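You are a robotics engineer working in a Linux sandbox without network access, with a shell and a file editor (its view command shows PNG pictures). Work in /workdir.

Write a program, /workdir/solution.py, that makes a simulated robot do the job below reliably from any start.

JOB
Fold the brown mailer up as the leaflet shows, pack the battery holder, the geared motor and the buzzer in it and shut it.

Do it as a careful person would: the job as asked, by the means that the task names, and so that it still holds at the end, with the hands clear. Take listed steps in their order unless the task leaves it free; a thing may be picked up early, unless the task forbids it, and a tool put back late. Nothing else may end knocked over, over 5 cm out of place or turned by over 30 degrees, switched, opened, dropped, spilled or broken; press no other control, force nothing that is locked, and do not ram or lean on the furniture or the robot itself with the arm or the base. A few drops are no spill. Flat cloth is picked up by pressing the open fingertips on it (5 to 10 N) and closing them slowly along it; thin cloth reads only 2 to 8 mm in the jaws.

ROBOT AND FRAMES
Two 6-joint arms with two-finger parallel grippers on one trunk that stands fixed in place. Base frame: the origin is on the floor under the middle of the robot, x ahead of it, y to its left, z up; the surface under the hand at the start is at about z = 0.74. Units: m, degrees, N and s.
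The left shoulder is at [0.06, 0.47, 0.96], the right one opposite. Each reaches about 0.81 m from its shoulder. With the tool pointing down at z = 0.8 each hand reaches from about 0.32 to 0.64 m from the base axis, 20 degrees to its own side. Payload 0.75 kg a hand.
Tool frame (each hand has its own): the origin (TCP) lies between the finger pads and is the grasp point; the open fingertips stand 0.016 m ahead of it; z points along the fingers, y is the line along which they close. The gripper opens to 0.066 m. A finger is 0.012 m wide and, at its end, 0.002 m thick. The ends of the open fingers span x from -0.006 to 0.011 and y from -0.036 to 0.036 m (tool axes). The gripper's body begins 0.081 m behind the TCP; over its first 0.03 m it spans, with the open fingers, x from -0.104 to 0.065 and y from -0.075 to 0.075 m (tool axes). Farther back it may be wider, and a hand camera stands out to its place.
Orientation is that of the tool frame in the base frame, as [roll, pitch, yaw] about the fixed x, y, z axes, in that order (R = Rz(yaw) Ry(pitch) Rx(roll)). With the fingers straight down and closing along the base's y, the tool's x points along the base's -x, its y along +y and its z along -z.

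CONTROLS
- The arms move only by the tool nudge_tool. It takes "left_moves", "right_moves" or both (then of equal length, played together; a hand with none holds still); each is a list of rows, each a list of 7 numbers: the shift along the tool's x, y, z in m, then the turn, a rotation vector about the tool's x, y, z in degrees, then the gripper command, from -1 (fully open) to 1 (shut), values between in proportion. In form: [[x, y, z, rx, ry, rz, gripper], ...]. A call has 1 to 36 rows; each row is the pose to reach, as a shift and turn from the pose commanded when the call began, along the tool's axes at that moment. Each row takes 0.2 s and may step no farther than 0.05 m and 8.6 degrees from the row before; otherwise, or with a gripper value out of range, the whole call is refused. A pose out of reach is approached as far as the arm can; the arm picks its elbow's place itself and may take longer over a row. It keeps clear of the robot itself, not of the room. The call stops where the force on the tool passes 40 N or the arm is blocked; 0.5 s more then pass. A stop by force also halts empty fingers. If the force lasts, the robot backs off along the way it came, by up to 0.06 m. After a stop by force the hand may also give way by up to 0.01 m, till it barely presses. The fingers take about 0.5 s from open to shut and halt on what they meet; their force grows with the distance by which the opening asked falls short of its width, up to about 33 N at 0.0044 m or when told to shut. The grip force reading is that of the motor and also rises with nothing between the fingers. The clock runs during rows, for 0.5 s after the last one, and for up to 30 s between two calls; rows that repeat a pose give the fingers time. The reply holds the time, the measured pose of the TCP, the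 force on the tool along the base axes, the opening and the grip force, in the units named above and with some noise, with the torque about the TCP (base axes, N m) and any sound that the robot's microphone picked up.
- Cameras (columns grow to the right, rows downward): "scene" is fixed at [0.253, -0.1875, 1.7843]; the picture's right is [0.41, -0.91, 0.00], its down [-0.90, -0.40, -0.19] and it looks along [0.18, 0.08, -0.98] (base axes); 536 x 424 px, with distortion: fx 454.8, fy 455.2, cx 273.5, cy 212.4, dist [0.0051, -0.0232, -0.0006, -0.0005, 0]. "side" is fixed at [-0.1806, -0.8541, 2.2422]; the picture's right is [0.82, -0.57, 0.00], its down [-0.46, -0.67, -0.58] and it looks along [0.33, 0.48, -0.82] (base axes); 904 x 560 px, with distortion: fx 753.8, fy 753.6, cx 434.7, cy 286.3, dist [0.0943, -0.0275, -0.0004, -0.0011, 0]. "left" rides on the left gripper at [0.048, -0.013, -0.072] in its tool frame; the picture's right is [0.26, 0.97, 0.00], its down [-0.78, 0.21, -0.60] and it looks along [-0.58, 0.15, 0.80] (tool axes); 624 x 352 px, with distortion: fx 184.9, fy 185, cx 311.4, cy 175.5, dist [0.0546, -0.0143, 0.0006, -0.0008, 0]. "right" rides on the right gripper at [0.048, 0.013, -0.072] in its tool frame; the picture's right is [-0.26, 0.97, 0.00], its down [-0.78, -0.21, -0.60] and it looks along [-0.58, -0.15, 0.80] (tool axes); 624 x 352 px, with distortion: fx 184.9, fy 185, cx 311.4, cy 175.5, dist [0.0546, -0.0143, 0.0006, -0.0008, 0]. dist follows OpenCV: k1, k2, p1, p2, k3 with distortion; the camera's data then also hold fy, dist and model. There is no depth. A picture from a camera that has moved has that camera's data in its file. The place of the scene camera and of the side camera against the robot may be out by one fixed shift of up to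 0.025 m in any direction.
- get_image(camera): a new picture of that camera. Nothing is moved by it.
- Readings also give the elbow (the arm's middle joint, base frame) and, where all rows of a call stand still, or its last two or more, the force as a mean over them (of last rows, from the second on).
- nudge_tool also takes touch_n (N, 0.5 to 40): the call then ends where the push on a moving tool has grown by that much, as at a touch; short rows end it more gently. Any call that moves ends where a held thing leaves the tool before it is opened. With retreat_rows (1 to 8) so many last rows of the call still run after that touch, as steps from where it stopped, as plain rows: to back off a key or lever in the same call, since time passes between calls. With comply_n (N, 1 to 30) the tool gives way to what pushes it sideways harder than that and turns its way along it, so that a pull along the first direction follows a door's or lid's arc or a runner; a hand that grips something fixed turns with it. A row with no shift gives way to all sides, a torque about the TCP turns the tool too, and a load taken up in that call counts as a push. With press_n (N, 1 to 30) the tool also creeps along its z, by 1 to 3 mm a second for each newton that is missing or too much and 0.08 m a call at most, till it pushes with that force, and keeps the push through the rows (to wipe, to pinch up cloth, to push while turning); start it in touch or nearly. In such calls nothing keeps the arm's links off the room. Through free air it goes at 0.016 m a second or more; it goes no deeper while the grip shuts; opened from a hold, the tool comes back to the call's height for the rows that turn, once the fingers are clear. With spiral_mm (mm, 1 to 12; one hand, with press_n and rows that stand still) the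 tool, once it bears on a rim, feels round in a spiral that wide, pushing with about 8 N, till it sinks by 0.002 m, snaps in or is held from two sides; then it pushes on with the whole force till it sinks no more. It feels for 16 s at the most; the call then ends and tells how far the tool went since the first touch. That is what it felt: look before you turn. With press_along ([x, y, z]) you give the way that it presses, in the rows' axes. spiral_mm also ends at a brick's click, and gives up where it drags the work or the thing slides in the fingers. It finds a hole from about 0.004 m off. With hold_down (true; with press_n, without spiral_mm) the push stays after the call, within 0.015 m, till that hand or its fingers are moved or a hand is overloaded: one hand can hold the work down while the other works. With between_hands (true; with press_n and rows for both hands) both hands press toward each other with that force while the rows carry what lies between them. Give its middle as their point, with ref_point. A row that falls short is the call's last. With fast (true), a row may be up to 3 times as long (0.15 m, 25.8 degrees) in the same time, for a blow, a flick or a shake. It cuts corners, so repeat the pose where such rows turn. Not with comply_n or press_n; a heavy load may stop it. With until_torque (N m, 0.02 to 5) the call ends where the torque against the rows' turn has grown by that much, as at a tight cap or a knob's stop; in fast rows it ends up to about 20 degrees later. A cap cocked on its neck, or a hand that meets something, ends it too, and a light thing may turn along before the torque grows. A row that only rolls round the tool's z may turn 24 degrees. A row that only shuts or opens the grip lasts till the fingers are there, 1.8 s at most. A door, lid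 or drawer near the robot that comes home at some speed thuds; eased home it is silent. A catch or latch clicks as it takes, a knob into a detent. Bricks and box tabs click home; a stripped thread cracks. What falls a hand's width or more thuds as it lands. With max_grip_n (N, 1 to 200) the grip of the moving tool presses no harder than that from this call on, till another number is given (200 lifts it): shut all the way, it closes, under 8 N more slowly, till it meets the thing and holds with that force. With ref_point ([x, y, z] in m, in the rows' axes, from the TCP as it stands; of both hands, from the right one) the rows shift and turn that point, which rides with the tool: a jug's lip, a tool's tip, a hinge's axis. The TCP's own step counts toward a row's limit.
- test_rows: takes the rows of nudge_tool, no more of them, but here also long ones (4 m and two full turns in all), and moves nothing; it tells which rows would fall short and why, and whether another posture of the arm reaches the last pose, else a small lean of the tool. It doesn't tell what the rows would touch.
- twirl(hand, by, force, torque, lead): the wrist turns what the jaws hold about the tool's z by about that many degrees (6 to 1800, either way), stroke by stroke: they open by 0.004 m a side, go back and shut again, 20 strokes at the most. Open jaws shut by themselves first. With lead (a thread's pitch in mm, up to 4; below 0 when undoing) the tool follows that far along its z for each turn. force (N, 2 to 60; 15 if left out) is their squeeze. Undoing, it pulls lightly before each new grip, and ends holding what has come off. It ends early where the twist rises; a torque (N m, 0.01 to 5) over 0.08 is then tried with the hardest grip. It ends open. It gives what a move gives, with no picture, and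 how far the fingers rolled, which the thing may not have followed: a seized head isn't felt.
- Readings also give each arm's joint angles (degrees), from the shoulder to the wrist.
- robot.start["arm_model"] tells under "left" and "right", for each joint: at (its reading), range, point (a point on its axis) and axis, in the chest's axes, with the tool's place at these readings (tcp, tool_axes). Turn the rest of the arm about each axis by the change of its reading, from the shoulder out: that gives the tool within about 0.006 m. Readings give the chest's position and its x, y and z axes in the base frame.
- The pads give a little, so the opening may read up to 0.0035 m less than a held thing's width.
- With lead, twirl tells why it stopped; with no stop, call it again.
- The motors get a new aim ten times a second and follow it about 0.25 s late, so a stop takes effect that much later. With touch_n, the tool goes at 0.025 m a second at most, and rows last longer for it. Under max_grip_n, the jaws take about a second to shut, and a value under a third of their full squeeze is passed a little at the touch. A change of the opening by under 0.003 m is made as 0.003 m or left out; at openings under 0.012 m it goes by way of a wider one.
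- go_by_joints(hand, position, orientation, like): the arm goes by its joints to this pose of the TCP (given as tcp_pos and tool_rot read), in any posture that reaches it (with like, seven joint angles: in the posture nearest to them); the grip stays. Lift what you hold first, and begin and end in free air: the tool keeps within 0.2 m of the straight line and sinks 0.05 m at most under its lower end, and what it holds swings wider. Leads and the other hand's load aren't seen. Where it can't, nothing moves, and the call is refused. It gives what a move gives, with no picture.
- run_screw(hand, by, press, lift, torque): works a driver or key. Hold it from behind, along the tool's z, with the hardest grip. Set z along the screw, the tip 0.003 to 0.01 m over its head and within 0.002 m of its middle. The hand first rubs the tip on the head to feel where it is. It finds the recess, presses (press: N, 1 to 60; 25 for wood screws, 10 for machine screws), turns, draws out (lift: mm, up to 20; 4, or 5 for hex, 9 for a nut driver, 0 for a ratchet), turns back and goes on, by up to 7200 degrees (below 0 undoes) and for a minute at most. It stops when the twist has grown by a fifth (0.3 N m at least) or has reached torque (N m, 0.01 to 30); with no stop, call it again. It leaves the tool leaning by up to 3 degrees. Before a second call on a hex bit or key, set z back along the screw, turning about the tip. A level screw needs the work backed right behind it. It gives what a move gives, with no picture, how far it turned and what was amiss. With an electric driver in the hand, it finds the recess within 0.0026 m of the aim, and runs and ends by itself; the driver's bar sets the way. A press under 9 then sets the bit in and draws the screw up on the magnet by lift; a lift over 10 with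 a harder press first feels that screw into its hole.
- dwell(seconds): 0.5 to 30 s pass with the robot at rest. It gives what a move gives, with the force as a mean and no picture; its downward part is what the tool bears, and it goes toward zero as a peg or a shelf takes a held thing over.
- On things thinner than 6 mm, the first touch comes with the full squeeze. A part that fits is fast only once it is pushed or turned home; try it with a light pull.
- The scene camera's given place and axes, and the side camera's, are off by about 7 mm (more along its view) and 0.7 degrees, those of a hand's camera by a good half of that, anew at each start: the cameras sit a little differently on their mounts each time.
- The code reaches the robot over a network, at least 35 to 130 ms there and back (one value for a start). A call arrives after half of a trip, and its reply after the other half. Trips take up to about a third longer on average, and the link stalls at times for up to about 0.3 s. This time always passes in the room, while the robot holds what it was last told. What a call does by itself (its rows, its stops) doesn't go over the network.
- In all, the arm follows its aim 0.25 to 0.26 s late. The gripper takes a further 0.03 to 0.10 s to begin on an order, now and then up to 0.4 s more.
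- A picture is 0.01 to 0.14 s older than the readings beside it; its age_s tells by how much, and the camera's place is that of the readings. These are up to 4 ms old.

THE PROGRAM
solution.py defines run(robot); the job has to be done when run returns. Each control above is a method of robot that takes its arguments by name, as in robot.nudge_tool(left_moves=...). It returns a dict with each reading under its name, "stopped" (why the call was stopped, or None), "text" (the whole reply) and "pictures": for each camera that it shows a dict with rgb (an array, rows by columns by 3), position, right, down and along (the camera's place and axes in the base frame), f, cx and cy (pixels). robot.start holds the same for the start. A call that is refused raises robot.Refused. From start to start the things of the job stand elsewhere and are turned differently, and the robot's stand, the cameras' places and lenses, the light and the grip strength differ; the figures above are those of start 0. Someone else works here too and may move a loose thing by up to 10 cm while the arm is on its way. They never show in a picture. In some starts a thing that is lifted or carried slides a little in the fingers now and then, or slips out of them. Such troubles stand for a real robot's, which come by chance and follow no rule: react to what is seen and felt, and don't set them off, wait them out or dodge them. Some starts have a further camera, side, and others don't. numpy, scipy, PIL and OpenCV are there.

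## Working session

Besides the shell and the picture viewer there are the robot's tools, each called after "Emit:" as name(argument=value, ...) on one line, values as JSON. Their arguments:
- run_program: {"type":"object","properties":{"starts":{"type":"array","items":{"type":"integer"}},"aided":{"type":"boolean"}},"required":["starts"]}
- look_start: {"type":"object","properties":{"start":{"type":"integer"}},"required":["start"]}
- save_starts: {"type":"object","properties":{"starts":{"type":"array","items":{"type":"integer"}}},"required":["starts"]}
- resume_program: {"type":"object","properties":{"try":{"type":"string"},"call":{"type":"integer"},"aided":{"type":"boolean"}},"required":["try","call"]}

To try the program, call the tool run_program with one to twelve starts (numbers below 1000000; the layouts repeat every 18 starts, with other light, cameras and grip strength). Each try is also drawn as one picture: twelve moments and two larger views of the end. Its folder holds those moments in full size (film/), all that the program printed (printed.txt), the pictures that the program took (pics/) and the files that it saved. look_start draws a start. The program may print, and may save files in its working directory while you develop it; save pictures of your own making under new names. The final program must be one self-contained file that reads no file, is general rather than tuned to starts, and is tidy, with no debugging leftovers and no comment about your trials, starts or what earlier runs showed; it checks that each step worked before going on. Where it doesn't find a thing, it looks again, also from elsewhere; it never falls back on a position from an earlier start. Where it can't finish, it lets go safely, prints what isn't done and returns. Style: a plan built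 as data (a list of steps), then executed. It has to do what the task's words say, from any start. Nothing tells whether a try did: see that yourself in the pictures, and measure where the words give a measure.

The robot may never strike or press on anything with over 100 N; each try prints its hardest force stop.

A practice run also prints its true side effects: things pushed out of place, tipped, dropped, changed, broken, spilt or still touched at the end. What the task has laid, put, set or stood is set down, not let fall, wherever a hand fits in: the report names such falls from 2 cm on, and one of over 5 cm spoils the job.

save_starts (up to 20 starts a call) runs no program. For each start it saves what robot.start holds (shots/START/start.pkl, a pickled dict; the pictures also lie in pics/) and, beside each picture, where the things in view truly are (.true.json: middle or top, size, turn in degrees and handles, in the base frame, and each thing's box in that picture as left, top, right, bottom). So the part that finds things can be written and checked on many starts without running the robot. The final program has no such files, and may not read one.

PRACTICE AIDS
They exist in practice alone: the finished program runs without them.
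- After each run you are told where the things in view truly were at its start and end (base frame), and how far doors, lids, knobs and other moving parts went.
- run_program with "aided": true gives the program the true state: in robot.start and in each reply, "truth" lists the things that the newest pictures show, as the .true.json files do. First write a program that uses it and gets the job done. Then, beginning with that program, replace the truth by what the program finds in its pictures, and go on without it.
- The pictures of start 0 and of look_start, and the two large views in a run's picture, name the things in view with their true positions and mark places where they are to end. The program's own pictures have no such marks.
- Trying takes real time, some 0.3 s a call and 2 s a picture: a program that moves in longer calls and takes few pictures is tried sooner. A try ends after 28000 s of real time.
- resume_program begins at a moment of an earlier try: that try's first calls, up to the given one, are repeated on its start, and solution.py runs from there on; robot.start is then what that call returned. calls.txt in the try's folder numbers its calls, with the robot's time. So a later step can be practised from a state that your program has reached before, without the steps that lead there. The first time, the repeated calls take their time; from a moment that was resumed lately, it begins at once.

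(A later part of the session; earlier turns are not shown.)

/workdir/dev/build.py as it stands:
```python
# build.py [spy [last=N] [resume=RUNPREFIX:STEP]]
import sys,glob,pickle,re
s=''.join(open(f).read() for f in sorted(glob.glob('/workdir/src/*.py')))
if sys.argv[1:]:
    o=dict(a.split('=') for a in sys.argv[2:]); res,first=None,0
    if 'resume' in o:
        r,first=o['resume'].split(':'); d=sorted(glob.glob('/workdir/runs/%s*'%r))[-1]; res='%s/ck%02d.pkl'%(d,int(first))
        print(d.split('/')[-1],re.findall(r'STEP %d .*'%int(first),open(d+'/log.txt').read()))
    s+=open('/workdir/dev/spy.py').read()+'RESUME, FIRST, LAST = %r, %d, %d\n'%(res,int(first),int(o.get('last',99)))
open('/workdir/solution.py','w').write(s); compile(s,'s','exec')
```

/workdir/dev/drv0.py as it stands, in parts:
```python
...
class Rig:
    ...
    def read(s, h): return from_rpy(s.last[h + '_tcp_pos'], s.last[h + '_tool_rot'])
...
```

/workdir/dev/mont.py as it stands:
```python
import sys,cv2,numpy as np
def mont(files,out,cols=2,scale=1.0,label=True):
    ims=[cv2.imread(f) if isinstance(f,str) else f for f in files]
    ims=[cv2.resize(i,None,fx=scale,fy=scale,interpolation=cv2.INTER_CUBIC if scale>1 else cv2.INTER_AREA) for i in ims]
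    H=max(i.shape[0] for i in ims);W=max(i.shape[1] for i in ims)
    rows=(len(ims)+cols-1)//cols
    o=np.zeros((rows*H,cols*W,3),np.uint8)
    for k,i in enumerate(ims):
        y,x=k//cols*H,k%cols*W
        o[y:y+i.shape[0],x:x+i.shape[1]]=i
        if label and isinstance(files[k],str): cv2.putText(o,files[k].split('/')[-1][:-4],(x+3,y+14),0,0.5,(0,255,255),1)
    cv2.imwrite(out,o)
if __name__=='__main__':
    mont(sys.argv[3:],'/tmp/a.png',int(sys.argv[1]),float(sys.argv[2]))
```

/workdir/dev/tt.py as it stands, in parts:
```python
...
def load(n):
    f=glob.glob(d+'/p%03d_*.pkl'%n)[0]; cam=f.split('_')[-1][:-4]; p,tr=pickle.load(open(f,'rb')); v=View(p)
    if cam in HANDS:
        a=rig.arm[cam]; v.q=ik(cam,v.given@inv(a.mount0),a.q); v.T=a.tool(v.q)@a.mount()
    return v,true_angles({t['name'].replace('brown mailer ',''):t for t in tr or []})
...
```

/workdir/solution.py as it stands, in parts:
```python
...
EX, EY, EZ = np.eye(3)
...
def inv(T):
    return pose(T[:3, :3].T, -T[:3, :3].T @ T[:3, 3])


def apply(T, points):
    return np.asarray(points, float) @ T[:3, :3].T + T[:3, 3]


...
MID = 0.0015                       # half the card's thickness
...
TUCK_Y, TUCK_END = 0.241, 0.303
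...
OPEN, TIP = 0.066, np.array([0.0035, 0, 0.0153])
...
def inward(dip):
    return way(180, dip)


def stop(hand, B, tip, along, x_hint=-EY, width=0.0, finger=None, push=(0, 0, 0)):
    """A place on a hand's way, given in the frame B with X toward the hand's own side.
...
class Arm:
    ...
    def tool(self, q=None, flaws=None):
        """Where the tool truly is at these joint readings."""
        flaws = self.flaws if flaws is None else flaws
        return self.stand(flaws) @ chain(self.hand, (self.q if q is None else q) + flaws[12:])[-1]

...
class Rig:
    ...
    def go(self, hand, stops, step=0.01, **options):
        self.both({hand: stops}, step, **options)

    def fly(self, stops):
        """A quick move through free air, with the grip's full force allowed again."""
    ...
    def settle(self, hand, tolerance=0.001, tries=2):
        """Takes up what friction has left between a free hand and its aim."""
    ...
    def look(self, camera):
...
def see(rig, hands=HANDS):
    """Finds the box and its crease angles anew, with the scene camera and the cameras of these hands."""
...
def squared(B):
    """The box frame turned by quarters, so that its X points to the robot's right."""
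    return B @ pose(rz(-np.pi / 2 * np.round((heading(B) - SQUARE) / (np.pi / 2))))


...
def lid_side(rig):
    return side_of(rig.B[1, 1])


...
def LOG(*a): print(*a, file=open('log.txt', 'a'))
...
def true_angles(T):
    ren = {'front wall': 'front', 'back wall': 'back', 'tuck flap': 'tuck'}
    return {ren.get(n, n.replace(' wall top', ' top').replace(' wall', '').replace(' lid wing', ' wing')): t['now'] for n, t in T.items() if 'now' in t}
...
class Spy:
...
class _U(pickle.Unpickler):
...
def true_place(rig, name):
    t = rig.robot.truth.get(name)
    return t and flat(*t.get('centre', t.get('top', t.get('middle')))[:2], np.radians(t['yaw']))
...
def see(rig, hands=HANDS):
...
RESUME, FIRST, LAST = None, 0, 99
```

Emit:
run_program(starts=[4,15,1,10], aided=true)

```text
start 4: the program ran to its end; ended at 417 s after 209 calls; force stops 0; side effects: none; picture: runs/062_start4/film.png
truly, at the start (base frame, m): brown mailer middle [0.419, 0.113, 0.741], turned -49.0 degrees; battery holder middle [0.301, 0.464, 0.749], turned -82.0 degrees; brown mailer inside top [0.422, 0.115, 0.743], turned -49.0 degrees; geared motor middle [0.551, -0.252, 0.749], turned 146.0 degrees; buzzer middle [0.48, -0.16, 0.748], turned -127.0 degrees; brown mailer right front ear middle [0.43, -0.039, 0.741], turned to -0.0 degrees (shut 90.0, open 0.0); brown mailer front wall middle [0.349, 0.052, 0.741], turned to 0.0 degrees (shut 90.0, open 0.0); brown mailer left front ear middle [0.27, 0.144, 0.741], turned to -0.0 degrees (shut 90.0, open 0.0); brown mailer left outer wall middle [0.332, 0.213, 0.741], turned to -0.0 degrees (shut 90.0, open 0.0); brown mailer right outer wall middle [0.506, 0.013, 0.741], turned to -0.0 degrees (shut 90.0, open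 0.0); brown mailer left wall top middle [0.308, 0.241, 0.741], turned to 0.0 degrees (shut 90.0, open 0.0); brown mailer right wall top middle [0.531, -0.016, 0.741], turned to 0.0 degrees (shut 90.0, open 0.0); brown mailer left inner wall middle [0.284, 0.269, 0.741], turned to 0.0 degrees (shut 90.0, open 0.0); brown mailer right inner wall middle [0.555, -0.043, 0.741], turned to 0.0 degrees (shut 90.0, open 0.0); brown mailer left back ear middle [0.409, 0.264, 0.741], turned to 0.0 degrees (shut 90.0, open 0.0); brown mailer back wall middle [0.49, 0.174, 0.741], turned to -0.0 degrees (shut 90.0, open 0.0)
truly, at the end (base frame, m): brown mailer middle [0.416, 0.058, 0.742], turned -3.0 degrees; battery holder middle [0.301, 0.464, 0.749], turned -82.0 degrees; brown mailer inside top [0.417, 0.062, 0.743], turned -3.0 degrees; geared motor middle [0.551, -0.252, 0.749], turned 146.0 degrees; buzzer middle [0.648, -0.205, 0.748], turned -132.0 degrees
truly, parts that move: brown mailer right front ear turns from 90 (shut) to 0 (open) degrees: -0 at the start, -0 to 0.1 on the way, 0 at the end; brown mailer front wall turns from 90 (shut) to 0 (open) degrees: 0 at the start, 0 to 0 on the way, 0 at the end; brown mailer left front ear turns from 90 (shut) to 0 (open) degrees: -0 at the start, -0 to -0 on the way, -0 at the end; brown mailer left outer wall turns from 90 (shut) to 0 (open) degrees: -0 at the start, -0 to -0 on the way, 0 at the end; brown mailer right outer wall turns from 90 (shut) to 0 (open) degrees: -0 at the start, -0 to -0 on the way, 0 at the end; brown mailer left wall top turns from 90 (shut) to 0 (open) degrees: 0 at the start, -0.1 to 0 on the way, -0.1 at the end; brown mailer right wall top turns from 90 (shut) to 0 (open) degrees: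 0 at the start, 0 to 0 on the way, -0 at the end; brown mailer left inner wall turns from 90 (shut) to 0 (open) degrees: 0 at the start, 0 to 0 on the way, -0 at the end
raise the back wall: the tuck did not come up
raise the back wall: the tuck did not come up
raise the back wall: the tuck did not come up
raise the back wall: the tuck did not come up
Not done: raise the back wall

start 15: the program ran to its end; ended at 1248 s after 497 calls; force stops 0; side effects: none; picture: runs/062_start15/film.png
truly, at the start (base frame, m): brown mailer middle [0.344, 0.047, 0.741], turned -45.0 degrees; battery holder middle [0.252, 0.407, 0.749], turned -169.0 degrees; brown mailer inside top [0.347, 0.05, 0.743], turned -45.0 degrees; geared motor middle [0.602, -0.047, 0.749], turned -83.0 degrees; buzzer middle [0.614, -0.194, 0.748], turned -165.0 degrees; brown mailer left lid wing middle [0.393, 0.257, 0.741], turned to 0.0 degrees (shut 90.0, open 0.0); brown mailer left back ear middle [0.322, 0.197, 0.741], turned to 0.0 degrees (shut 90.0, open 0.0); brown mailer left outer wall middle [0.249, 0.14, 0.741], turned to -0.0 degrees (shut 90.0, open 0.0); brown mailer left wall top middle [0.223, 0.166, 0.741], turned to 0.0 degrees (shut 90.0, open 0.0); brown mailer lid middle [0.473, 0.178, 0.741], turned to -0.0 degrees (shut 90.0, open 0.0); brown mailer back wall middle [0.409, 0.113, 0.741], turned to -0.0 degrees (shut 90.0, open 0.0); brown mailer left inner wall middle [0.197, 0.192, 0.741], turned to 0.0 degrees (shut 90.0, open 0.0); brown mailer tuck flap middle [0.535, 0.241, 0.741], turned to -0.0 degrees (shut 90.0, open 0.0); brown mailer right front ear middle [0.366, -0.104, 0.741], turned to -0.0 degrees (shut 90.0, open 0.0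); brown mailer front wall middle [0.279, -0.019, 0.741], turned to 0.0 degrees (shut 90.0, open 0.0); brown mailer right outer wall middle [0.438, -0.046, 0.741], turned to -0.0 degrees (shut 90.0, open 0.0)
truly, at the end (base frame, m): brown mailer middle [0.367, -0.008, 0.741], turned -91.0 degrees; battery holder middle [0.252, 0.407, 0.749], turned -169.0 degrees; brown mailer inside top [0.371, -0.008, 0.743], turned -91.0 degrees; geared motor middle [0.489, -0.336, 0.749], turned -72.0 degrees; buzzer middle [0.614, -0.194, 0.748], turned -165.0 degrees
truly, parts that move: brown mailer left lid wing turns from 90 (shut) to 0 (open) degrees: 0 at the start, 0 to 0.1 on the way, 0.1 at the end; brown mailer left back ear turns from 90 (shut) to 0 (open) degrees: 0 at the start, -10.7 to 151.2 on the way, 89.7 at the end; brown mailer left outer wall turns from 90 (shut) to 0 (open) degrees: -0 at the start, -0.3 to 0.7 on the way, 0.4 at the end; brown mailer left wall top turns from 90 (shut) to 0 (open) degrees: 0 at the start, -0.1 to 0.5 on the way, 0.4 at the end; brown mailer lid turns from 90 (shut) to 0 (open) degrees: -0 at the start, -0.9 to 9.9 on the way, 1.2 at the end; brown mailer back wall turns from 90 (shut) to 0 (open) degrees: -0 at the start, -0 to 101.5 on the way, 91.1 at the end; brown mailer left inner wall turns from 90 (shut) to 0 (open) degrees: 0 at the start, 0 to 0.1 on the way, 0.1 at the end; brown mailer tuck flap turns from 90 (shut) to 0 (open) degrees: -0 at the start, -0 to 36.7 on the way, 14.6 at the end
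raise the back wall: the tuck did not come up
raise the back wall: the tuck did not come up
raise the back wall: the tuck did not come up
fold the back wall up: a joint of the right arm would pass its limit
fold the right side and lock it: the tabs did not click home
fold the right side and lock it: the tabs did not click home
fold the right side and lock it: the tabs did not click home
fold the right side and lock it: the tabs did not click home
Not done: fold the right side and lock it

start 1: the program ran to its end; ended at 1226 s after 476 calls; force stops 0; side effects: none; picture: runs/062_start1/film.png
truly, at the start (base frame, m): brown mailer middle [0.433, -0.152, 0.741], turned -132.0 degrees; battery holder middle [0.513, 0.189, 0.749], turned 51.0 degrees; brown mailer inside top [0.436, -0.155, 0.743], turned -132.0 degrees; geared motor middle [0.265, -0.38, 0.749], turned -34.0 degrees; buzzer middle [0.426, -0.444, 0.748], turned 134.0 degrees; brown mailer front wall middle [0.364, -0.09, 0.741], turned to 0.0 degrees (shut 90.0, open 0.0); brown mailer left front ear middle [0.446, 0.0, 0.741], turned to -0.0 degrees (shut 90.0, open 0.0); brown mailer right front ear middle [0.284, -0.181, 0.741], turned to -0.0 degrees (shut 90.0, open 0.0); brown mailer right back ear middle [0.421, -0.303, 0.741], turned to 0.0 degrees (shut 90.0, open 0.0); brown mailer right lid wing middle [0.496, -0.359, 0.741], turned to 0.0 degrees (shut 90.0, open 0.0); brown mailer left outer wall middle [0.522, -0.053, 0.741], turned to -0.0 degrees (shut 90.0, open 0.0); brown mailer right inner wall middle [0.295, -0.306, 0.741], turned to 0.0 degrees (shut 90.0, open 0.0); brown mailer right wall top middle [0.32, -0.278, 0.741], turned to 0.0 degrees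 (shut 90.0, open 0.0); brown mailer right outer wall middle [0.345, -0.251, 0.741], turned to -0.0 degrees (shut 90.0, open 0.0); brown mailer left wall top middle [0.547, -0.025, 0.741], turned to 0.0 degrees (shut 90.0, open 0.0); brown mailer left inner wall middle [0.571, 0.002, 0.741], turned to 0.0 degrees (shut 90.0, open 0.0)
truly, at the end (base frame, m): brown mailer middle [0.385, -0.001, 0.741], turned -90.0 degrees; battery holder middle [0.532, 0.294, 0.749], turned 51.0 degrees; brown mailer inside top [0.389, -0.001, 0.743], turned -90.0 degrees; geared motor middle [0.265, -0.38, 0.749], turned -34.0 degrees; buzzer middle [0.426, -0.444, 0.748], turned 134.0 degrees
truly, parts that move: brown mailer front wall turns from 90 (shut) to 0 (open) degrees: 0 at the start, 0 to 145.6 on the way, 89.7 at the end; brown mailer left front ear turns from 90 (shut) to 0 (open) degrees: -0 at the start, -25.5 to 160.3 on the way, 96.1 at the end; brown mailer right front ear turns from 90 (shut) to 0 (open) degrees: -0 at the start, -25.5 to 160.9 on the way, 89.6 at the end; brown mailer right back ear turns from 90 (shut) to 0 (open) degrees: 0 at the start, -9.8 to 152.1 on the way, 89.6 at the end; brown mailer right lid wing turns from 90 (shut) to 0 (open) degrees: 0 at the start, 0 to 9.3 on the way, 1.4 at the end; brown mailer left outer wall turns from 90 (shut) to 0 (open) degrees: -0 at the start, -0.1 to 1.7 on the way, 0.3 at the end; brown mailer right inner wall turns from 90 (shut) to 0 (open) degrees: 0 at the start, 0 to 110.1 on the way, 103.3 at the end; brown mailer right wall top turns from 90 (shut) to 0 (open) degrees: 0 at the start, -0.1 to 87.2 on the way, 75.9 at the end
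raise the back wall: the tuck did not come up
raise the back wall: the tuck did not come up
raise the back wall: the tuck did not come up
fold the right side and lock it: the tabs did not click home
fold the right side and lock it: the tabs did not click home
fold the right side and lock it: the tabs did not click home
fold the right side and lock it: the tabs did not click home
Not done: fold the right side and lock it

start 10: the program ran to its end; ended at 1343 s after 518 calls; force stops 1, the hardest at 55 N; side effects: none; picture: runs/062_start10/film.png
truly, at the start (base frame, m): brown mailer middle [0.271, -0.103, 0.741], turned -106.0 degrees; battery holder middle [0.497, 0.196, 0.749], turned 117.0 degrees; brown mailer inside top [0.275, -0.104, 0.743], turned -106.0 degrees; geared motor middle [0.366, -0.358, 0.749], turned 90.0 degrees; buzzer middle [0.39, -0.477, 0.748], turned -109.0 degrees; brown mailer left outer wall middle [0.308, 0.024, 0.741], turned to -0.0 degrees (shut 90.0, open 0.0); brown mailer left front ear middle [0.217, 0.039, 0.741], turned to -0.0 degrees (shut 90.0, open 0.0); brown mailer left wall top middle [0.319, 0.06, 0.741], turned to 0.0 degrees (shut 90.0, open 0.0); brown mailer front wall middle [0.182, -0.077, 0.741], turned to 0.0 degrees (shut 90.0, open 0.0); brown mailer left back ear middle [0.393, -0.012, 0.741], turned to 0.0 degrees (shut 90.0, open 0.0); brown mailer back wall middle [0.361, -0.129, 0.741], turned to -0.0 degrees (shut 90.0, open 0.0); brown mailer left inner wall middle [0.329, 0.095, 0.741], turned to 0.0 degrees (shut 90.0, open 0.0); brown mailer right inner wall middle [0.214, -0.301, 0.741], turned to 0.0 degrees (shut 90.0, open 0.0); brown mailer right back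 ear middle [0.325, -0.245, 0.741], turned to 0.0 degrees (shut 90.0, open 0.0); brown mailer right lid wing middle [0.417, -0.262, 0.741], turned to 0.0 degrees (shut 90.0, open 0.0); brown mailer right wall top middle [0.224, -0.266, 0.741], turned to 0.0 degrees (shut 90.0, open 0.0)
truly, at the end (base frame, m): brown mailer middle [0.516, 0.046, 0.741], turned -81.0 degrees; battery holder middle [0.485, 0.096, 0.752], turned 8.0 degrees; brown mailer inside top [0.52, 0.047, 0.743], turned -81.0 degrees; geared motor middle [0.5, -0.011, 0.752], turned -174.0 degrees; buzzer middle [0.492, 0.038, 0.751], turned 7.0 degrees
truly, parts that move: brown mailer left outer wall turns from 90 (shut) to 0 (open) degrees: -0 at the start, -0.1 to 90.4 on the way, 89.6 at the end; brown mailer left front ear turns from 90 (shut) to 0 (open) degrees: -0 at the start, -23.2 to 161.1 on the way, 89.5 at the end; brown mailer left wall top turns from 90 (shut) to 0 (open) degrees: 0 at the start, 0 to 98.8 on the way, 82.2 at the end; brown mailer front wall turns from 90 (shut) to 0 (open) degrees: 0 at the start, 0 to 144.8 on the way, 89.6 at the end; brown mailer left back ear turns from 90 (shut) to 0 (open) degrees: 0 at the start, -9.7 to 153.2 on the way, 89.5 at the end; brown mailer back wall turns from 90 (shut) to 0 (open) degrees: -0 at the start, -0 to 101.5 on the way, 90.7 at the end; brown mailer left inner wall turns from 90 (shut) to 0 (open) degrees: 0 at the start, 0 to 106.6 on the way, 97.2 at the end; brown mailer right inner wall turns from 90 (shut) to 0 (open) degrees: 0 at the start, 0 to 115.9 on the way, 100.2 at the end
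pack the geared motor: the geared motor is not in the fingers
Not done: shut the lid
```

```bash
cd /workdir; ls -l --time-style=full-iso runs/062*/ck00.pkl runs/062*/log.txt | cut -c30-; grep -E "TROUBLE|END|AGAIN|stopped|heard|REFUSED" runs/062*/log.txt | cut -c9-230
```

```text
 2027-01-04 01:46:06.189165135 +0000 runs/062_start1/ck00.pkl
 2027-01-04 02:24:39.732051823 +0000 runs/062_start1/log.txt
 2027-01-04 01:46:05.249742129 +0000 runs/062_start10/ck00.pkl
 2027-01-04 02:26:56.664056057 +0000 runs/062_start10/log.txt
 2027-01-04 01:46:05.826074098 +0000 runs/062_start15/ck00.pkl
 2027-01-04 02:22:30.700047833 +0000 runs/062_start15/log.txt
 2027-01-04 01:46:05.428580850 +0000 runs/062_start4/ck00.pkl
 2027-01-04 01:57:12.964000907 +0000 runs/062_start4/log.txt
_start1/log.txt:   TROUBLE [97] the tuck did not come up ['raise_back:1348']
_start1/log.txt:AGAIN 4 raise the back wall call 111 t=218
_start1/log.txt:   TROUBLE [124] the tuck did not come up ['raise_back:1348']
_start1/log.txt:AGAIN 4 raise the back wall call 138 t=279
_start1/log.txt:   TROUBLE [153] the tuck did not come up ['raise_back:1348']
_start1/log.txt:AGAIN 4 raise the back wall call 167 t=343
_start1/log.txt:   [312] roll_side:1512<fold_side:1549: stopped in row 20 (right hand): the held thing left the tool; the commanded pose is now the measured one
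_start1/log.txt:   TROUBLE [321] the tabs did not click home ['fold_side:1549', 'roll_side:1518']
_start1/log.txt:AGAIN 10 fold the right side and lock it call 341 t=911
_start1/log.txt:   TROUBLE [365] the tabs did not click home ['fold_side:1549', 'roll_side:1518']
_start1/log.txt:AGAIN 10 fold the right side and lock it call 382 t=1010
_start1/log.txt:   TROUBLE [406] the tabs did not click home ['fold_side:1549', 'roll_side:1518']
_start1/log.txt:AGAIN 10 fold the right side and lock it call 423 t=1109
_start1/log.txt:   TROUBLE [449] the tabs did not click home ['fold_side:1549', 'roll_side:1518']
_start1/log.txt:END ['fold the right side and lock it'] calls 476 t=1226 LFE=96 LO=0 LT=0 LI=-0 front=89 LBE=91 back=83 RFE=90 LW=0 RO=90 lid=1 RT=76 RBE=90 RW=1 RI=103 tuck=13
_start10/log.txt:   [262] roll_side:1516<fold_side:1549: heard: click, click
_start10/log.txt:   [295] roll_side:1516<fold_side:1549: heard: click, click
_start10/log.txt:   [329] pack:1613: stopped in row 5 (right hand): the held thing left the tool; the commanded pose is now the measured one
_start10/log.txt:   TROUBLE [332] the geared motor is not in the fingers ['pack:1615', 'still_held:1594']
_start10/log.txt:   [333] retrace:816<withdraw:1763: stopped in row 25 (right hand): the force on the tool passed its limit at 55 N (the readings are from after the stop); the commanded pose is now the measured one
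_start10/log.txt:AGAIN 13 pack the geared motor call 348 t=839
_start10/log.txt:AGAIN 18 shut the lid call 457 t=1129
_start10/log.txt:AGAIN 18 shut the lid call 474 t=1195
_start10/log.txt:AGAIN 18 shut the lid call 491 t=1262
_start10/log.txt:END ['shut the lid'] calls 518 t=1342 LO=90 LT=82 LFE=90 LBE=90 LI=97 front=90 back=90 LW=91 lid=44 RO=90 RFE=90 RBE=90 tuck=70 RT=79 RI=100 RW=89
_start15/log.txt:   TROUBLE [90] the tuck did not come up ['raise_back:1348']
_start15/log.txt:AGAIN 4 raise the back wall call 104 t=213
_start15/log.txt:   TROUBLE [119] the tuck did not come up ['raise_back:1348']
_start15/log.txt:AGAIN 4 raise the back wall call 133 t=276
_start15/log.txt:   TROUBLE [148] the tuck did not come up ['raise_back:1348']
_start15/log.txt:AGAIN 4 raise the back wall call 162 t=340
_start15/log.txt:   TROUBLE [239] a joint of the right arm would pass its limit ['fold_back:1421', 'fly:830', 'both:820']
_start15/log.txt:AGAIN 7 fold the back wall up call 252 t=539
_start15/log.txt:   [331] roll_side:1512<fold_side:1549: stopped in row 20 (right hand): the held thing left the tool; the commanded pose is now the measured one
_start15/log.txt:   TROUBLE [340] the tabs did not click home ['fold_side:1549', 'roll_side:1518']
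_start15/log.txt:   [341] retrace:816<withdraw:1763: heard: click, click
_start15/log.txt:AGAIN 10 fold the right side and lock it call 360 t=935
_start15/log.txt:   TROUBLE [386] the tabs did not click home ['fold_side:1549', 'roll_side:1518']
_start15/log.txt:AGAIN 10 fold the right side and lock it call 403 t=1035
_start15/log.txt:   TROUBLE [428] the tabs did not click home ['fold_side:1549', 'roll_side:1518']
_start15/log.txt:AGAIN 10 fold the right side and lock it call 445 t=1134
_start15/log.txt:   TROUBLE [470] the tabs did not click home ['fold_side:1549', 'roll_side:1518']
_start15/log.txt:END ['fold the right side and lock it'] calls 497 t=1247 LBE=90 back=91 LO=0 LW=0 lid=1 LT=0 LI=0 LFE=98 front=90 RBE=90 RW=1 tuck=15 RO=90 RFE=90 RT=74 RI=105
_start4/log.txt:   TROUBLE [98] the tuck did not come up ['raise_back:1348']
_start4/log.txt:AGAIN 4 raise the back wall call 112 t=217
_start4/log.txt:   TROUBLE [127] the tuck did not come up ['raise_back:1348']
_start4/log.txt:AGAIN 4 raise the back wall call 141 t=280
_start4/log.txt:   TROUBLE [156] the tuck did not come up ['raise_back:1348']
_start4/log.txt:AGAIN 4 raise the back wall call 170 t=342
_start4/log.txt:   TROUBLE [185] the tuck did not come up ['raise_back:1348']
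_start4/log.txt:END ['raise the back wall'] calls 209 t=417 LBE=0 back=-0 LO=0 LW=0 lid=0 LT=-0 LI=0 LFE=-0 front=0 RBE=0 tuck=0 RW=0 RO=0 RFE=0 RT=-0 RI=0
```

```bash
cd /workdir; for r in 060_start14 060_start7 062_start10 062_start1 062_start15 062_start4; do echo $r; grep -A1 "STEP 0" runs/$r/log.txt | tail -1; grep pry_tuck runs/$r/moves.txt | grep nudge | sed 's/<raise_back:[0-9]*//; s/nudge//; s/settle:[0-9]*<pry_tuck/settle/; s/ [0-9]*s //' | awk 'NR>2' | head -7; done
```

```text
060_start14
   (0.301 -0.026 -104.5) err(0.0 0.0 -0.0) left [ 0.2  0.6 -0.5 -1.7  2.   1.9] right [-0.5  0.1 -0.5  1.1  3.2  3.2]
[106] pry_tuck:1269 | r [ -0.2 271.8   6.1] off[-0.2 -0.2  0. ] F[-2 -1  3] w66.1
[107] pry_tuck:1271 | r [  0.7 272.6   1.3] off[ 0.7  0.6 -0.7] F[-8 -6 15] w66.1
[108] pry_tuck:1272 | r [  1.9 273.    1.6] off[ 1.9  1.  -0.5] F[-6 -3 17] w60.3
[109] pry_tuck:1274 | r [  1.4 267.3  19.2] off[ 1.4  0.4 -1.4] F[ 5  6 13] w58.9
[110] pry_tuck:1275 | r [ -0.9 271.6  47.5] off[-0.9  0.1 -1.4] F[-1  0 -6] w65.5
060_start7
   (0.344 -0.104 -64.4) err(0.0 0.0 -0.0) left [ 1.5 -0.1  0.1 -3.3 -0.3  4.7] right [ 0.8  0.3 -0.6 -0.8 -1.9  0.1]
[80] pry_tuck:1269 | l [ -0.6 272.6   6.4] off[-0.6  0.6  0.4] F[ 1 -1  4] w65.8
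[81] settle:1270 | l [ -0.4 272.    6. ] off[-0.4 -0.  -0. ] F[-5  3  3] w65.8
[82] pry_tuck:1271 | l [  0.6 271.7   2.5] off[ 0.6 -0.3  0.5] F[ 4 -3 22] w66.0
[83] pry_tuck:1272 | l [  0.2 271.    2.3] off[ 0.2 -1.   0.3] F[ 0  0 19] w63.1
[84] pry_tuck:1274 | l [  1.  266.9  20.1] off[ 1.   0.  -0.6] F[-3  4 15] w59.0
[85] pry_tuck:1275 | l [  0.2 272.6  47.6] off[ 0.2  1.1 -1.3] F[ 1  0 -5] w66.0
062_start10
   (0.273 -0.103 -106.4) err(0.0 -0.0 -0.0) left [-0.  -0.1  0.  -1.  -1.4 -1.6] right [-0.9 -0.  -0.3  2.6  0.2  1.2]
[111] pry_tuck:1328 | r [ -0.9 272.5   7. ] off[-0.9  0.5  1. ] F[-1 -1  3] w65.9
[112] settle:1329 | r [  0.4 272.    5.4] off[ 0.4  0.  -0.7] F[5 4 1] w65.9
[113] settle:1329 | r [  0.9 271.9   5.8] off[ 0.9 -0.1 -0.2] F[ 2  2 -4] w65.9
[114] settle:1329 | r [ -1.2 271.9   5.8] off[-1.2 -0.1 -0.2] F[-2 -2 -4] w65.9
[115] pry_tuck:1330 | r [ -1.3 271.2   1.8] off[-1.3 -0.8 -0.2] F[-5 -3 15] w65.9
[116] pry_tuck:1331 | r [ -1.  271.    1.8] off[-1.  -1.  -0.2] F[-2 -1 18] w63.5
[117] pry_tuck:1333 | r [ -1.4 267.1  19.5] off[-1.4  0.2 -1.1] F[ 3  4 14] w59.1
062_start1
   (0.433 -0.152 -132.0) err(0.0 0.0 0.0) left [-0.   0.2  0.5  0.5  0.3  0.8] right [ 0.   0.3  0.4 -0.9 -0.6 -1.7]
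[88] pry_tuck:1328 | r [  0.3 271.8   6.9] off[ 0.3 -0.2  0.9] F[-2 -1  3] w65.9
[89] settle:1329 | r [  0.8 272.3   5. ] off[ 0.8  0.3 -1. ] F[7 5 2] w65.9
[90] settle:1329 | r [  0.3 272.4   5.9] off[ 0.3  0.4 -0.1] F[-2 -3 -4] w65.9
[91] pry_tuck:1330 | r [ -1.1 271.7   0.9] off[-1.1 -0.3 -1.1] F[-4 -4 17] w65.9
[92] pry_tuck:1331 | r [ -1.  271.5   0.9] off[-1.  -0.4 -1.1] F[-4 -3 18] w64.0
[93] pry_tuck:1333 | r [  4.5 269.4  12. ] off[ 4.5  2.5 -8.6] F[5 7 3] w31.2
[94] pry_tuck:1334 | r [ -0.7 272.9  46.5] off[-0.7  1.5 -2.4] F[ 0  0 -6] w65.9
062_start15
   (0.341 0.053 -43.4) err(0.0 0.0 -0.0) left [1.  0.2 0.3 0.6 2.8 1.3] right [ 1.3 -0.1 -0.6 -0.9 -1.2 -1. ]
[80] pry_tuck:1328 | l [ -2.4 274.1   6.1] off[-2.4  2.1  0.1] F[-1  1  3] w65.9
[81] settle:1329 | l [ -0.9 273.4   3.7] off[-0.9  1.4 -2.3] F[-7  4  2] w65.9
[82] settle:1329 | l [ -0.5 271.7   5.6] off[-0.5 -0.2 -0.4] F[ 0  0 -4] w65.9
[83] settle:1329 | l [  0.4 272.5   4.7] off[ 0.4  0.5 -1.3] F[ 6 -4 -4] w65.9
[84] pry_tuck:1330 | l [ -0.3 272.9   0.7] off[-0.3  0.9 -1.3] F[ 3 -3 13] w65.9
[85] pry_tuck:1331 | l [ -1.3 272.8   0.8] off[-1.3  0.8 -1.2] F[ 2 -2 18] w61.6
[86] pry_tuck:1333 | l [ -3.9 267.9  14.3] off[-3.9  1.  -6.3] F[-5  5  4] w40.3
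062_start4
   (0.421 0.115 -48.8) err(0.0 0.0 0.0) left [-0.1  0.6 -0.2  1.8 -0.4 -4.6] right [-0.   0.5  0.   0.5 -0.5 -1.9]
[88] pry_tuck:1328 | l [ -3.5 272.4   5.3] off[-3.5  0.4 -0.8] F[-1  0  4] w66.0
[89] settle:1329 | l [  1.1 271.4   5.6] off[ 1.1 -0.6 -0.4] F[-3  1  2] w66.0
[90] settle:1329 | l [ -1.7 271.7   3.8] off[-1.7 -0.3 -2.2] F[ 8 -5 -5] w66.0
[91] settle:1329 | l [  0.2 271.8   6.4] off[ 0.2 -0.2  0.3] F[-1  0 -6] w66.0
[92] pry_tuck:1330 | l [  0.7 272.4   1.2] off[ 0.7  0.4 -0.8] F[ 4 -4 17] w66.0
[93] pry_tuck:1331 | l [  0.4 272.1   1.3] off[ 0.4  0.1 -0.7] F[ 3 -2 16] w62.6
[94] pry_tuck:1333 | l [ -3.6 268.4  13.2] off[-3.6  1.5 -7.5] F[-7  5  4] w36.7
```

```bash
cd /workdir; for r in 062_start1 062_start15 062_start4; do echo $r; grep -E "pry_tuck:(1331|1333)" runs/$r/moves.txt | sed 's/<raise_back:[0-9]*//; s/nudge//; s/ [0-9]*s //' ; grep raise_back:1346 runs/$r/log.txt | awk '{print $1,$3,$4,$5,$6,$7,$8,$10,$11}'; done; for n in 92 93; do sed -n "/^\[$n\]/,/^chest/p" runs/062_start1/texts.txt | grep -E "right_(finger|torque)"; done; for n in 116 117; do sed -n "/^\[$n\]/,/^chest/p" runs/062_start10/texts.txt | grep -E "right_(finger|torque)"; done
```

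```text
062_start1
[92] pry_tuck:1331 | r [ -1.  271.5   0.9] off[-1.  -0.4 -1.1] F[-4 -3 18] w64.0
[93] pry_tuck:1333 | r [  4.5 269.4  12. ] off[ 4.5  2.5 -8.6] F[5 7 3] w31.2
[119] pry_tuck:1331 | r [ -0.3 271.5   1. ] off[-0.3 -0.5 -1. ] F[-3 -3 16] w64.0
[120] pry_tuck:1333 | r [  4.4 267.4  13.4] off[ 4.4  0.5 -7.3] F[5 6 3] w35.5
[148] pry_tuck:1331 | r [  1.9 271.5   1.1] off[ 1.9 -0.5 -0.9] F[-3 -3 17] w63.6
[149] pry_tuck:1333 | r [  5.7 268.3  12.8] off[ 5.7  1.4 -7.8] F[6 5 3] w30.0
[177] pry_tuck:1331 | r [  0.6 272.3   1.1] off[ 0.6  0.4 -1. ] F[-3 -2 17] w62.8
[178] pry_tuck:1333 | r [  0.1 268.3  18.9] off[ 0.1  1.4 -1.7] F[ 4  5 10] w58.9
[85] (0.353 0.051 -179.0) err(-0.2 0.0 0.1)  
[95] (0.354 0.070 -178.5) err(0.5 0.1 -0.5)  
[113] (0.354 0.034 -178.5) err(-0.3 0.1 -0.5)  
[122] (0.355 0.053 -177.9) err(0.3 0.5 0.1)  
[140] (0.355 0.017 -178.0) err(0.3 0.1 0.0)  
[151] (0.356 0.036 -177.4) err(0.7 0.4 -0.4)  
[169] (0.357 0.002 -177.4) err(0.7 0.3 -0.4)  
[180] (0.357 0.009 -177.2) err(0.0 -0.2 -0.2) tuck=9(9) 
062_start15
[85] pry_tuck:1331 | l [ -1.3 272.8   0.8] off[-1.3  0.8 -1.2] F[ 2 -2 18] w61.6
[86] pry_tuck:1333 | l [ -3.9 267.9  14.3] off[-3.9  1.  -6.3] F[-5  5  4] w40.3
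[114] pry_tuck:1331 | l [ -0.1 271.6   0.4] off[-0.1 -0.4 -1.6] F[ 3 -3 18] w63.1
[115] pry_tuck:1333 | l [ -2.7 267.2  13.5] off[-2.7  0.3 -7.2] F[-5  4  6] w39.7
[143] pry_tuck:1331 | l [ -1.3 271.2   0.6] off[-1.3 -0.8 -1.4] F[ 1 -1 15] w63.6
[144] pry_tuck:1333 | l [ -4.  266.5  14.9] off[-4.  -0.4 -5.8] F[-6  5  2] w42.2
[172] pry_tuck:1331 | l [ -0.4 272.3   0.3] off[-0.4  0.3 -1.8] F[ 2 -3 17] w61.7
[173] pry_tuck:1333 | l [  0.6 267.7  18.7] off[ 0.6  0.9 -1.9] F[-3  4 12] w58.5
[77] (0.352 -0.053 -2.9) err(-1.2 -0.0 -0.5)  
[88] (0.353 -0.061 -3.1) err(-0.6 0.7 -0.6)  
[106] (0.355 -0.023 -3.0) err(-1.3 0.3 -0.6)  
[117] (0.357 -0.033 -3.5) err(-1.3 0.5 -1.0)  
[135] (0.361 0.011 -3.4) err(-0.9 -0.3 -0.9)  
[146] (0.362 -0.005 -3.8) err(-0.9 0.6 -0.4) tuck=3(3) 
[164] (0.367 0.042 -3.9) err(-0.1 0.6 -0.5)  
[175] (0.368 0.035 -4.0) err(-0.3 0.5 -0.6) tuck=10(10) 
062_start4
[93] pry_tuck:1331 | l [  0.4 272.1   1.3] off[ 0.4  0.1 -0.7] F[ 3 -2 16] w62.6
[94] pry_tuck:1333 | l [ -3.6 268.4  13.2] off[-3.6  1.5 -7.5] F[-7  5  4] w36.7
[122] pry_tuck:1331 | l [ -0.2 272.3   1. ] off[-0.2  0.3 -1. ] F[ 6 -4 17] w62.2
[123] pry_tuck:1333 | l [ -5.2 267.2  12.9] off[-5.2  0.4 -7.7] F[-6  6  3] w34.7
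[151] pry_tuck:1331 | l [ -0.3 271.4   1.1] off[-0.3 -0.5 -1. ] F[ 4 -1 18] w63.2
[152] pry_tuck:1333 | l [ -4.4 267.   12.6] off[-4.4  0.1 -8. ] F[-6  5  3] w30.9
[180] pry_tuck:1331 | l [  0.5 273.4   1.3] off[ 0.5  1.4 -0.7] F[ 4 -1 16] w60.2
[181] pry_tuck:1333 | l [ -4.  267.2  12.5] off[-4.   0.3 -8.1] F[-6  4  2] w23.5
[85] (0.412 -0.022 -0.9) err(-0.5 1.0 -0.1)  
[96] (0.413 -0.030 -1.2) err(0.3 1.2 -0.4)  
[114] (0.412 0.003 -1.2) err(-0.6 0.8 -0.4)  
[125] (0.414 -0.008 -1.6) err(0.2 0.4 0.2)  
[143] (0.414 0.023 -1.7) err(-0.8 0.4 0.1)  
[154] (0.416 0.010 -2.1) err(0.2 1.3 -0.3)  
[172] (0.416 0.044 -2.3) err(-0.9 1.0 -0.5)  
[183] (0.418 0.027 -3.0) err(0.1 0.6 -0.2)  
right_torque: [0.6, 0.04, -0.03]
right_finger_force: 11.7
right_torque: [0.14, 0.01, 0.0]
right_finger_force: 0.0
right_torque: [0.83, -0.15, -0.05]
right_finger_force: 11.7
right_torque: [0.7, -0.02, -0.03]
right_finger_force: 11.3
```

```bash
cd /workdir; cat > dev/x1.py <<'E'
def run(robot):
    global RIG
    rig, n = _U(open(RESUME, 'rb')).load(); rig.robot = Spy(robot, n); RIG = rig.robot.rig = rig
    hand=lid_side(rig); arm=rig.arms[hand]
    def at(lean, width, force=0, up=0.0):
        return stop(hand, squared(rig.B), [TUCK_Y - 0.002, 0, 2 * MID + up], inward(88.3 + lean), width=0.064, finger=-EX, push=-force * EZ)._replace(width=width)
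    def show(tag):
        rig.look(hand); T=true_angles(rig.robot.truth); M=inv(rig.G@true_place(rig,'brown mailer'))@arm.tool()
        P=sorted([apply(M,TIP+s*EY*arm.width/2)[1:]*1e3 for s in (1,-1)],key=lambda p:p[0])
        LOG('[%d]'%rig.robot.n,tag,'tuck',T.get('tuck'),'lid',T.get('lid'),'in',P[0],'out',P[1],'w%.1f'%(arm.width*1e3))
    for squeeze,press in ((13,16),(20,22)):
        rig.fly({hand: at(0, OPEN, up=0.05)}); see(rig,[hand])
        rig.go(hand, at(0, OPEN, up=0.012), 0.02); rig.go(hand, at(0, OPEN, up=0.004), 0.004); rig.settle(hand, 0.0005, 3)
        rig.go(hand, [at(0, OPEN), at(0, OPEN, 20)], 0.003); show('down')
        rig.go(hand, [at(0, 0, 20)] * 2, max_grip_n=squeeze); show('grip')
        for lean in (2,4,6,8,10,12,14):
            rig.go(hand, at(lean, 0, press), 0.004); show('lean %d'%lean)
            if arm.width<0.055: break
        rig.go(hand, [at(6, arm.width+0.004, 0), at(6, OPEN, up=0.04)])
E
python3 dev/build.py spy resume=062_start4:4; cat dev/x1.py >> solution.py
```

```text
062_start4 ['STEP 4 raise the back wall call 83 t=155']
```

Emit:
resume_program(try="062_start4", call=83, aided=true)

```text
start 4: the program ran to its end; ended at 227 s after 39 calls; force stops 0; side effects: none; picture: runs/063_start4/film.png
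truly, at the start (base frame, m): brown mailer middle [0.419, 0.113, 0.741], turned -49.0 degrees; battery holder middle [0.301, 0.464, 0.749], turned -82.0 degrees; brown mailer inside top [0.422, 0.115, 0.743], turned -49.0 degrees; geared motor middle [0.551, -0.252, 0.749], turned 146.0 degrees; buzzer middle [0.48, -0.16, 0.748], turned -127.0 degrees; brown mailer right front ear middle [0.43, -0.039, 0.741], turned to -0.0 degrees (shut 90.0, open 0.0); brown mailer front wall middle [0.349, 0.052, 0.741], turned to 0.0 degrees (shut 90.0, open 0.0); brown mailer left front ear middle [0.27, 0.144, 0.741], turned to -0.0 degrees (shut 90.0, open 0.0); brown mailer left outer wall middle [0.332, 0.213, 0.741], turned to -0.0 degrees (shut 90.0, open 0.0); brown mailer right outer wall middle [0.506, 0.013, 0.741], turned to -0.0 degrees (shut 90.0, open 0.0); brown mailer left wall top middle [0.308, 0.241, 0.741], turned to 0.0 degrees (shut 90.0, open 0.0); brown mailer right wall top middle [0.531, -0.016, 0.741], turned to 0.0 degrees (shut 90.0, open 0.0); brown mailer left inner wall middle [0.284, 0.269, 0.741], turned to 0.0 degrees (shut 90.0, open 0.0); brown mailer right inner wall middle [0.555, -0.043, 0.741], turned to 0.0 degrees (shut 90.0, open 0.0); brown mailer left back ear middle [0.409, 0.264, 0.741], turned to 0.0 degrees (shut 90.0, open 0.0); brown mailer back wall middle [0.49, 0.174, 0.741], turned to -0.0 degrees (shut 90.0, open 0.0)
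truly, at the end (base frame, m): brown mailer middle [0.409, -0.02, 0.742], turned -1.0 degrees; battery holder middle [0.301, 0.464, 0.749], turned -82.0 degrees; brown mailer inside top [0.409, -0.016, 0.743], turned -1.0 degrees; geared motor middle [0.551, -0.252, 0.749], turned 146.0 degrees; buzzer middle [0.648, -0.205, 0.748], turned -132.0 degrees; brown mailer tuck flap middle [0.413, 0.253, 0.742], turned to 0.4 degrees (shut 90.0, open 0.0); brown mailer lid middle [0.412, 0.165, 0.742], turned to -0.0 degrees (shut 90.0, open 0.0); brown mailer right lid wing middle [0.524, 0.164, 0.742], turned to 0.1 degrees (shut 90.0, open 0.0); brown mailer left lid wing middle [0.299, 0.167, 0.742], turned to 0.1 degrees (shut 90.0, open 0.0); brown mailer back wall middle [0.41, 0.074, 0.742], turned to -0.0 degrees (shut 90.0, open 0.0); brown mailer front wall middle [0.408, -0.112, 0.742], turned to 0.0 degrees (shut 90.0, open 0.0); brown mailer right back ear middle [0.532, 0.07, 0.742], turned to 0.0 degrees (shut 90.0, open 0.0); brown mailer left back ear middle [0.289, 0.074, 0.742], turned to 0.1 degrees (shut 90.0, open 0.0); brown mailer right front ear middle [0.529, -0.113, 0.742], turned to 0.0 degrees (shut 90.0, open 0.0); brown mailer left front ear middle [0.286, -0.11, 0.742], turned to 0.0 degrees (shut 90.0, open 0.0); brown mailer right outer wall middle [0.542, -0.021, 0.742], turned to -0.0 degrees (shut 90.0, open 0.0)
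truly, parts that move: brown mailer right front ear turns from 90 (shut) to 0 (open) degrees: -0 at the start, -0 to 0.1 on the way, 0 at the end; brown mailer front wall turns from 90 (shut) to 0 (open) degrees: 0 at the start, 0 to 0 on the way, 0 at the end; brown mailer left front ear turns from 90 (shut) to 0 (open) degrees: -0 at the start, -0 to -0 on the way, 0 at the end; brown mailer left outer wall turns from 90 (shut) to 0 (open) degrees: -0 at the start, -0 to -0 on the way, 0 at the end; brown mailer right outer wall turns from 90 (shut) to 0 (open) degrees: -0 at the start, -0 to -0 on the way, -0 at the end; brown mailer left wall top turns from 90 (shut) to 0 (open) degrees: 0 at the start, 0 to 0 on the way, -0 at the end; brown mailer right wall top turns from 90 (shut) to 0 (open) degrees: 0 at the start, 0 to 0 on the way, 0 at the end; brown mailer left inner wall turns from 90 (shut) to 0 (open) degrees: 0 at the start, 0 to 0 on the way, 0 at the end
```

```bash
cd /workdir; cat runs/063*/log.txt
```

```text
 [85]  (0.412 -0.022 -1.0) err(-0.6 0.9 -0.1) 368/376 
[92] down tuck 0.0 lid -0.0 in [239.6   1.9] out [305.6   0.3] w66.0
[94] grip tuck 0.1 lid -0.0 in [239.8   1.9] out [303.    0.3] w63.2
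[96] lean 2 tuck 1.9 lid -0.0 in [239.9   2.2] out [303.1   2.5] w63.2
[98] lean 4 tuck 4.0 lid -0.0 in [239.6   1.9] out [302.7   4.4] w63.2
[100] lean 6 tuck 6.2 lid -0.0 in [239.6   2.2] out [302.6   7.1] w63.2
[102] lean 8 tuck 8.4 lid -0.0 in [239.7   2.2] out [302.2   9.4] w62.9
[104] lean 10 tuck 0.0 lid -0.0 in [244.7   2.3] out [286.4   8.6] w42.2
 [107]  (0.412 -0.017 -0.6) err(0.1 0.3 0.2) 365/376,364/376 
[115] down tuck 0.0 lid -0.0 in [241.    2.2] out [306.9   0.3] w66.0
[117] grip tuck 0.3 lid -0.0 in [245.4   2. ] out [302.9   0.6] w57.5
[119] lean 2 tuck 2.4 lid -0.0 in [247.9   2.3] out [303.    2.9] w55.1
[121] lean 4 tuck 4.2 lid -0.0 in [248.    2.5] out [302.7   4.8] w54.7
```

```bash
cd /workdir; grep -iE "w=|pry|tilt|lean" runs/050_start14/printed.txt | cut -c1-200 | head -12; echo; grep -iE "w=|pry|tilt|lean" runs/051_start14/printed.txt runs/052_start14/printed.txt | cut -c18-200 | head -24
```

```text
(no output)
```

```bash
cd /workdir; head -12 runs/050_start14/printed.txt | cut -c1-170; echo; head -14 runs/052_start14/printed.txt | cut -c1-170; grep -n "def pry" -A12 dev/steps.py | cut -c1-250; python3 - <<'E'
import pickle,cv2,sys,numpy as np; sys.path.insert(0,'dev')
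from mont import mont
ims=[]
for n in (94,102):
    p,_=pickle.load(open('runs/063_start4/p%03d_left.pkl'%n,'rb')); ims.append(p['rgb'][...,::-1][40:300,160:520].copy())
mont(ims,'/tmp/a.png',2,1.6)
E
```

```text
[303.8  -1.4   0.8] F[ -2.1   3.3 -17.8] [235.8  -1.8   3. ] F[ -2.1   3.3 -17.8]
[67] shut 0.0635 [303.   -1.6   1.1] F[ -0.9   2.4 -19.3]: M[0.36, -0.062, 0.742] 1.0 t0 tuck=0.3
[69] 12 0.0592 [241.3  -1.6   3.3] F[  1.7  -0.6 -18.4]: M[0.36, -0.062, 0.742] 1.0 t0 tuck=12.5
[71] 34 0.0592 [240.5  -1.6   3.4] F[ -0.7   0.8 -11.8]: M[0.36, -0.062, 0.742] 1.0 t0 tuck=33.9
[74] pried: M[0.361, -0.073, 0.742] 0.0 t0 lid=-0.2 tuck=8.9
[77] held: M[0.36, -0.073, 0.741] 0.0 t0 tuck=9.0
[83] 30 [252.9   1.2 109.2] F[-9.   9.7  9.8]: M[0.36, -0.074, 0.741] 0.0 t0 Bk=17.7 lid=12.4 tuck=16.4
[85] 70 [130.1  -0.8 204.4] F[-4.8  7.3  2. ]: M[0.36, -0.074, 0.741] 0.0 t0 Bk=59.3 lid=12.4 tuck=17.6
[87] 110 [-14.2  -4.3 202.2] F[-5.4 11.3  1.1]: M[0.36, -0.074, 0.741] 0.0 t0 Bk=100.7 lid=10.0 tuck=16.9
[92] free: M[0.36, -0.074, 0.741] 0.0 t0 Bk=52.2 lid=0.8 tuck=13.6
CHECKPOINT bk1 call 92

[100] shut 0.0618: M[0.36, -0.074, 0.741] 0.0 t0 Bk=52 tuck=14
[102] top 0.0380: M[0.358, -0.079, 0.742] 0.0 t0 Bk=51
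[105] pried: M[0.357, -0.08, 0.741] 0.0 t0 
Traceback (most recent call last):
  File "solution.py", line 733, in run
    front(rig); checkpoint(rig,'F'); carry(rig,'right',flat(0.345,0,-np.pi/2)); checkpoint(rig,'std'); back2(rig); checkpoint(rig,'walls')
    ~~~~~^^^^^
  File "solution.py", line 700, in front
    if rig.ang['front']<4: raise Trouble('front')
                           ^^^^^^^^^^^^^^^^^^^^^^
```

View /tmp/a.png

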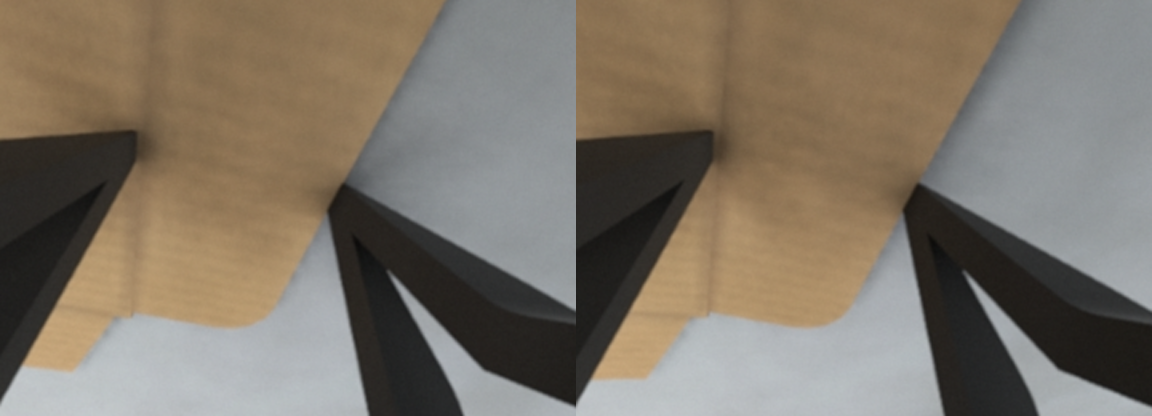

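```bash
cd /workdir; python3 - <<'E'
s=open('dev/x1.py').read()
s=s.replace("def at(lean, width, force=0, up=0.0):","def at(lean, width, force=0, up=0.0, fx=0):").replace("push=-force * EZ)","push=-force * EZ - fx*EX)")
s=s.replace("LOG('[%d]'%rig.robot.n,tag,'tuck',T.get('tuck'),'lid',T.get('lid'),'in',P[0],'out',P[1],'w%.1f'%(arm.width*1e3))","return '%s:%.1f/%.1f/%.1f'%(tag,T.get('tuck'),P[0][0]-241,arm.width*1e3)")
s=s[:s.index("    for squeeze")]+'''    for squeeze,press,fx in ((13,26,0),(13,26,7),(10,26,7),(17,26,0),(17,26,7),(22,28,6)):
        rig.fly({hand: at(0, OPEN, up=0.05)}); see(rig,[hand])
        rig.go(hand, at(0, OPEN, up=0.012), 0.02); rig.go(hand, at(0, OPEN, up=0.004), 0.004); rig.settle(hand, 0.0005, 3)
        rig.go(hand, [at(0, OPEN), at(0, OPEN, press)], 0.003); o=[show('down')]
        rig.go(hand, [at(0, 0, press)] * 2, max_grip_n=min(13,squeeze)); o.append(show('grip'))
        for lean in (3,6,8,10,12,14,16):
            rig.go(hand, at(lean, 0, press,fx=fx), 0.004, max_grip_n=min(13,squeeze) if lean<4 else squeeze); o.append(show(lean))
            if arm.width<0.052: break
        LOG(squeeze,press,fx,*o)
        rig.go(hand, [at(6, arm.width+0.004, 0), at(6, OPEN, up=0.04)])
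'''
open('dev/x1.py','w').write(s)
E
python3 dev/build.py spy resume=062_start4:4; cat dev/x1.py >> solution.py
```

```text
062_start4 ['STEP 4 raise the back wall call 83 t=155']
```

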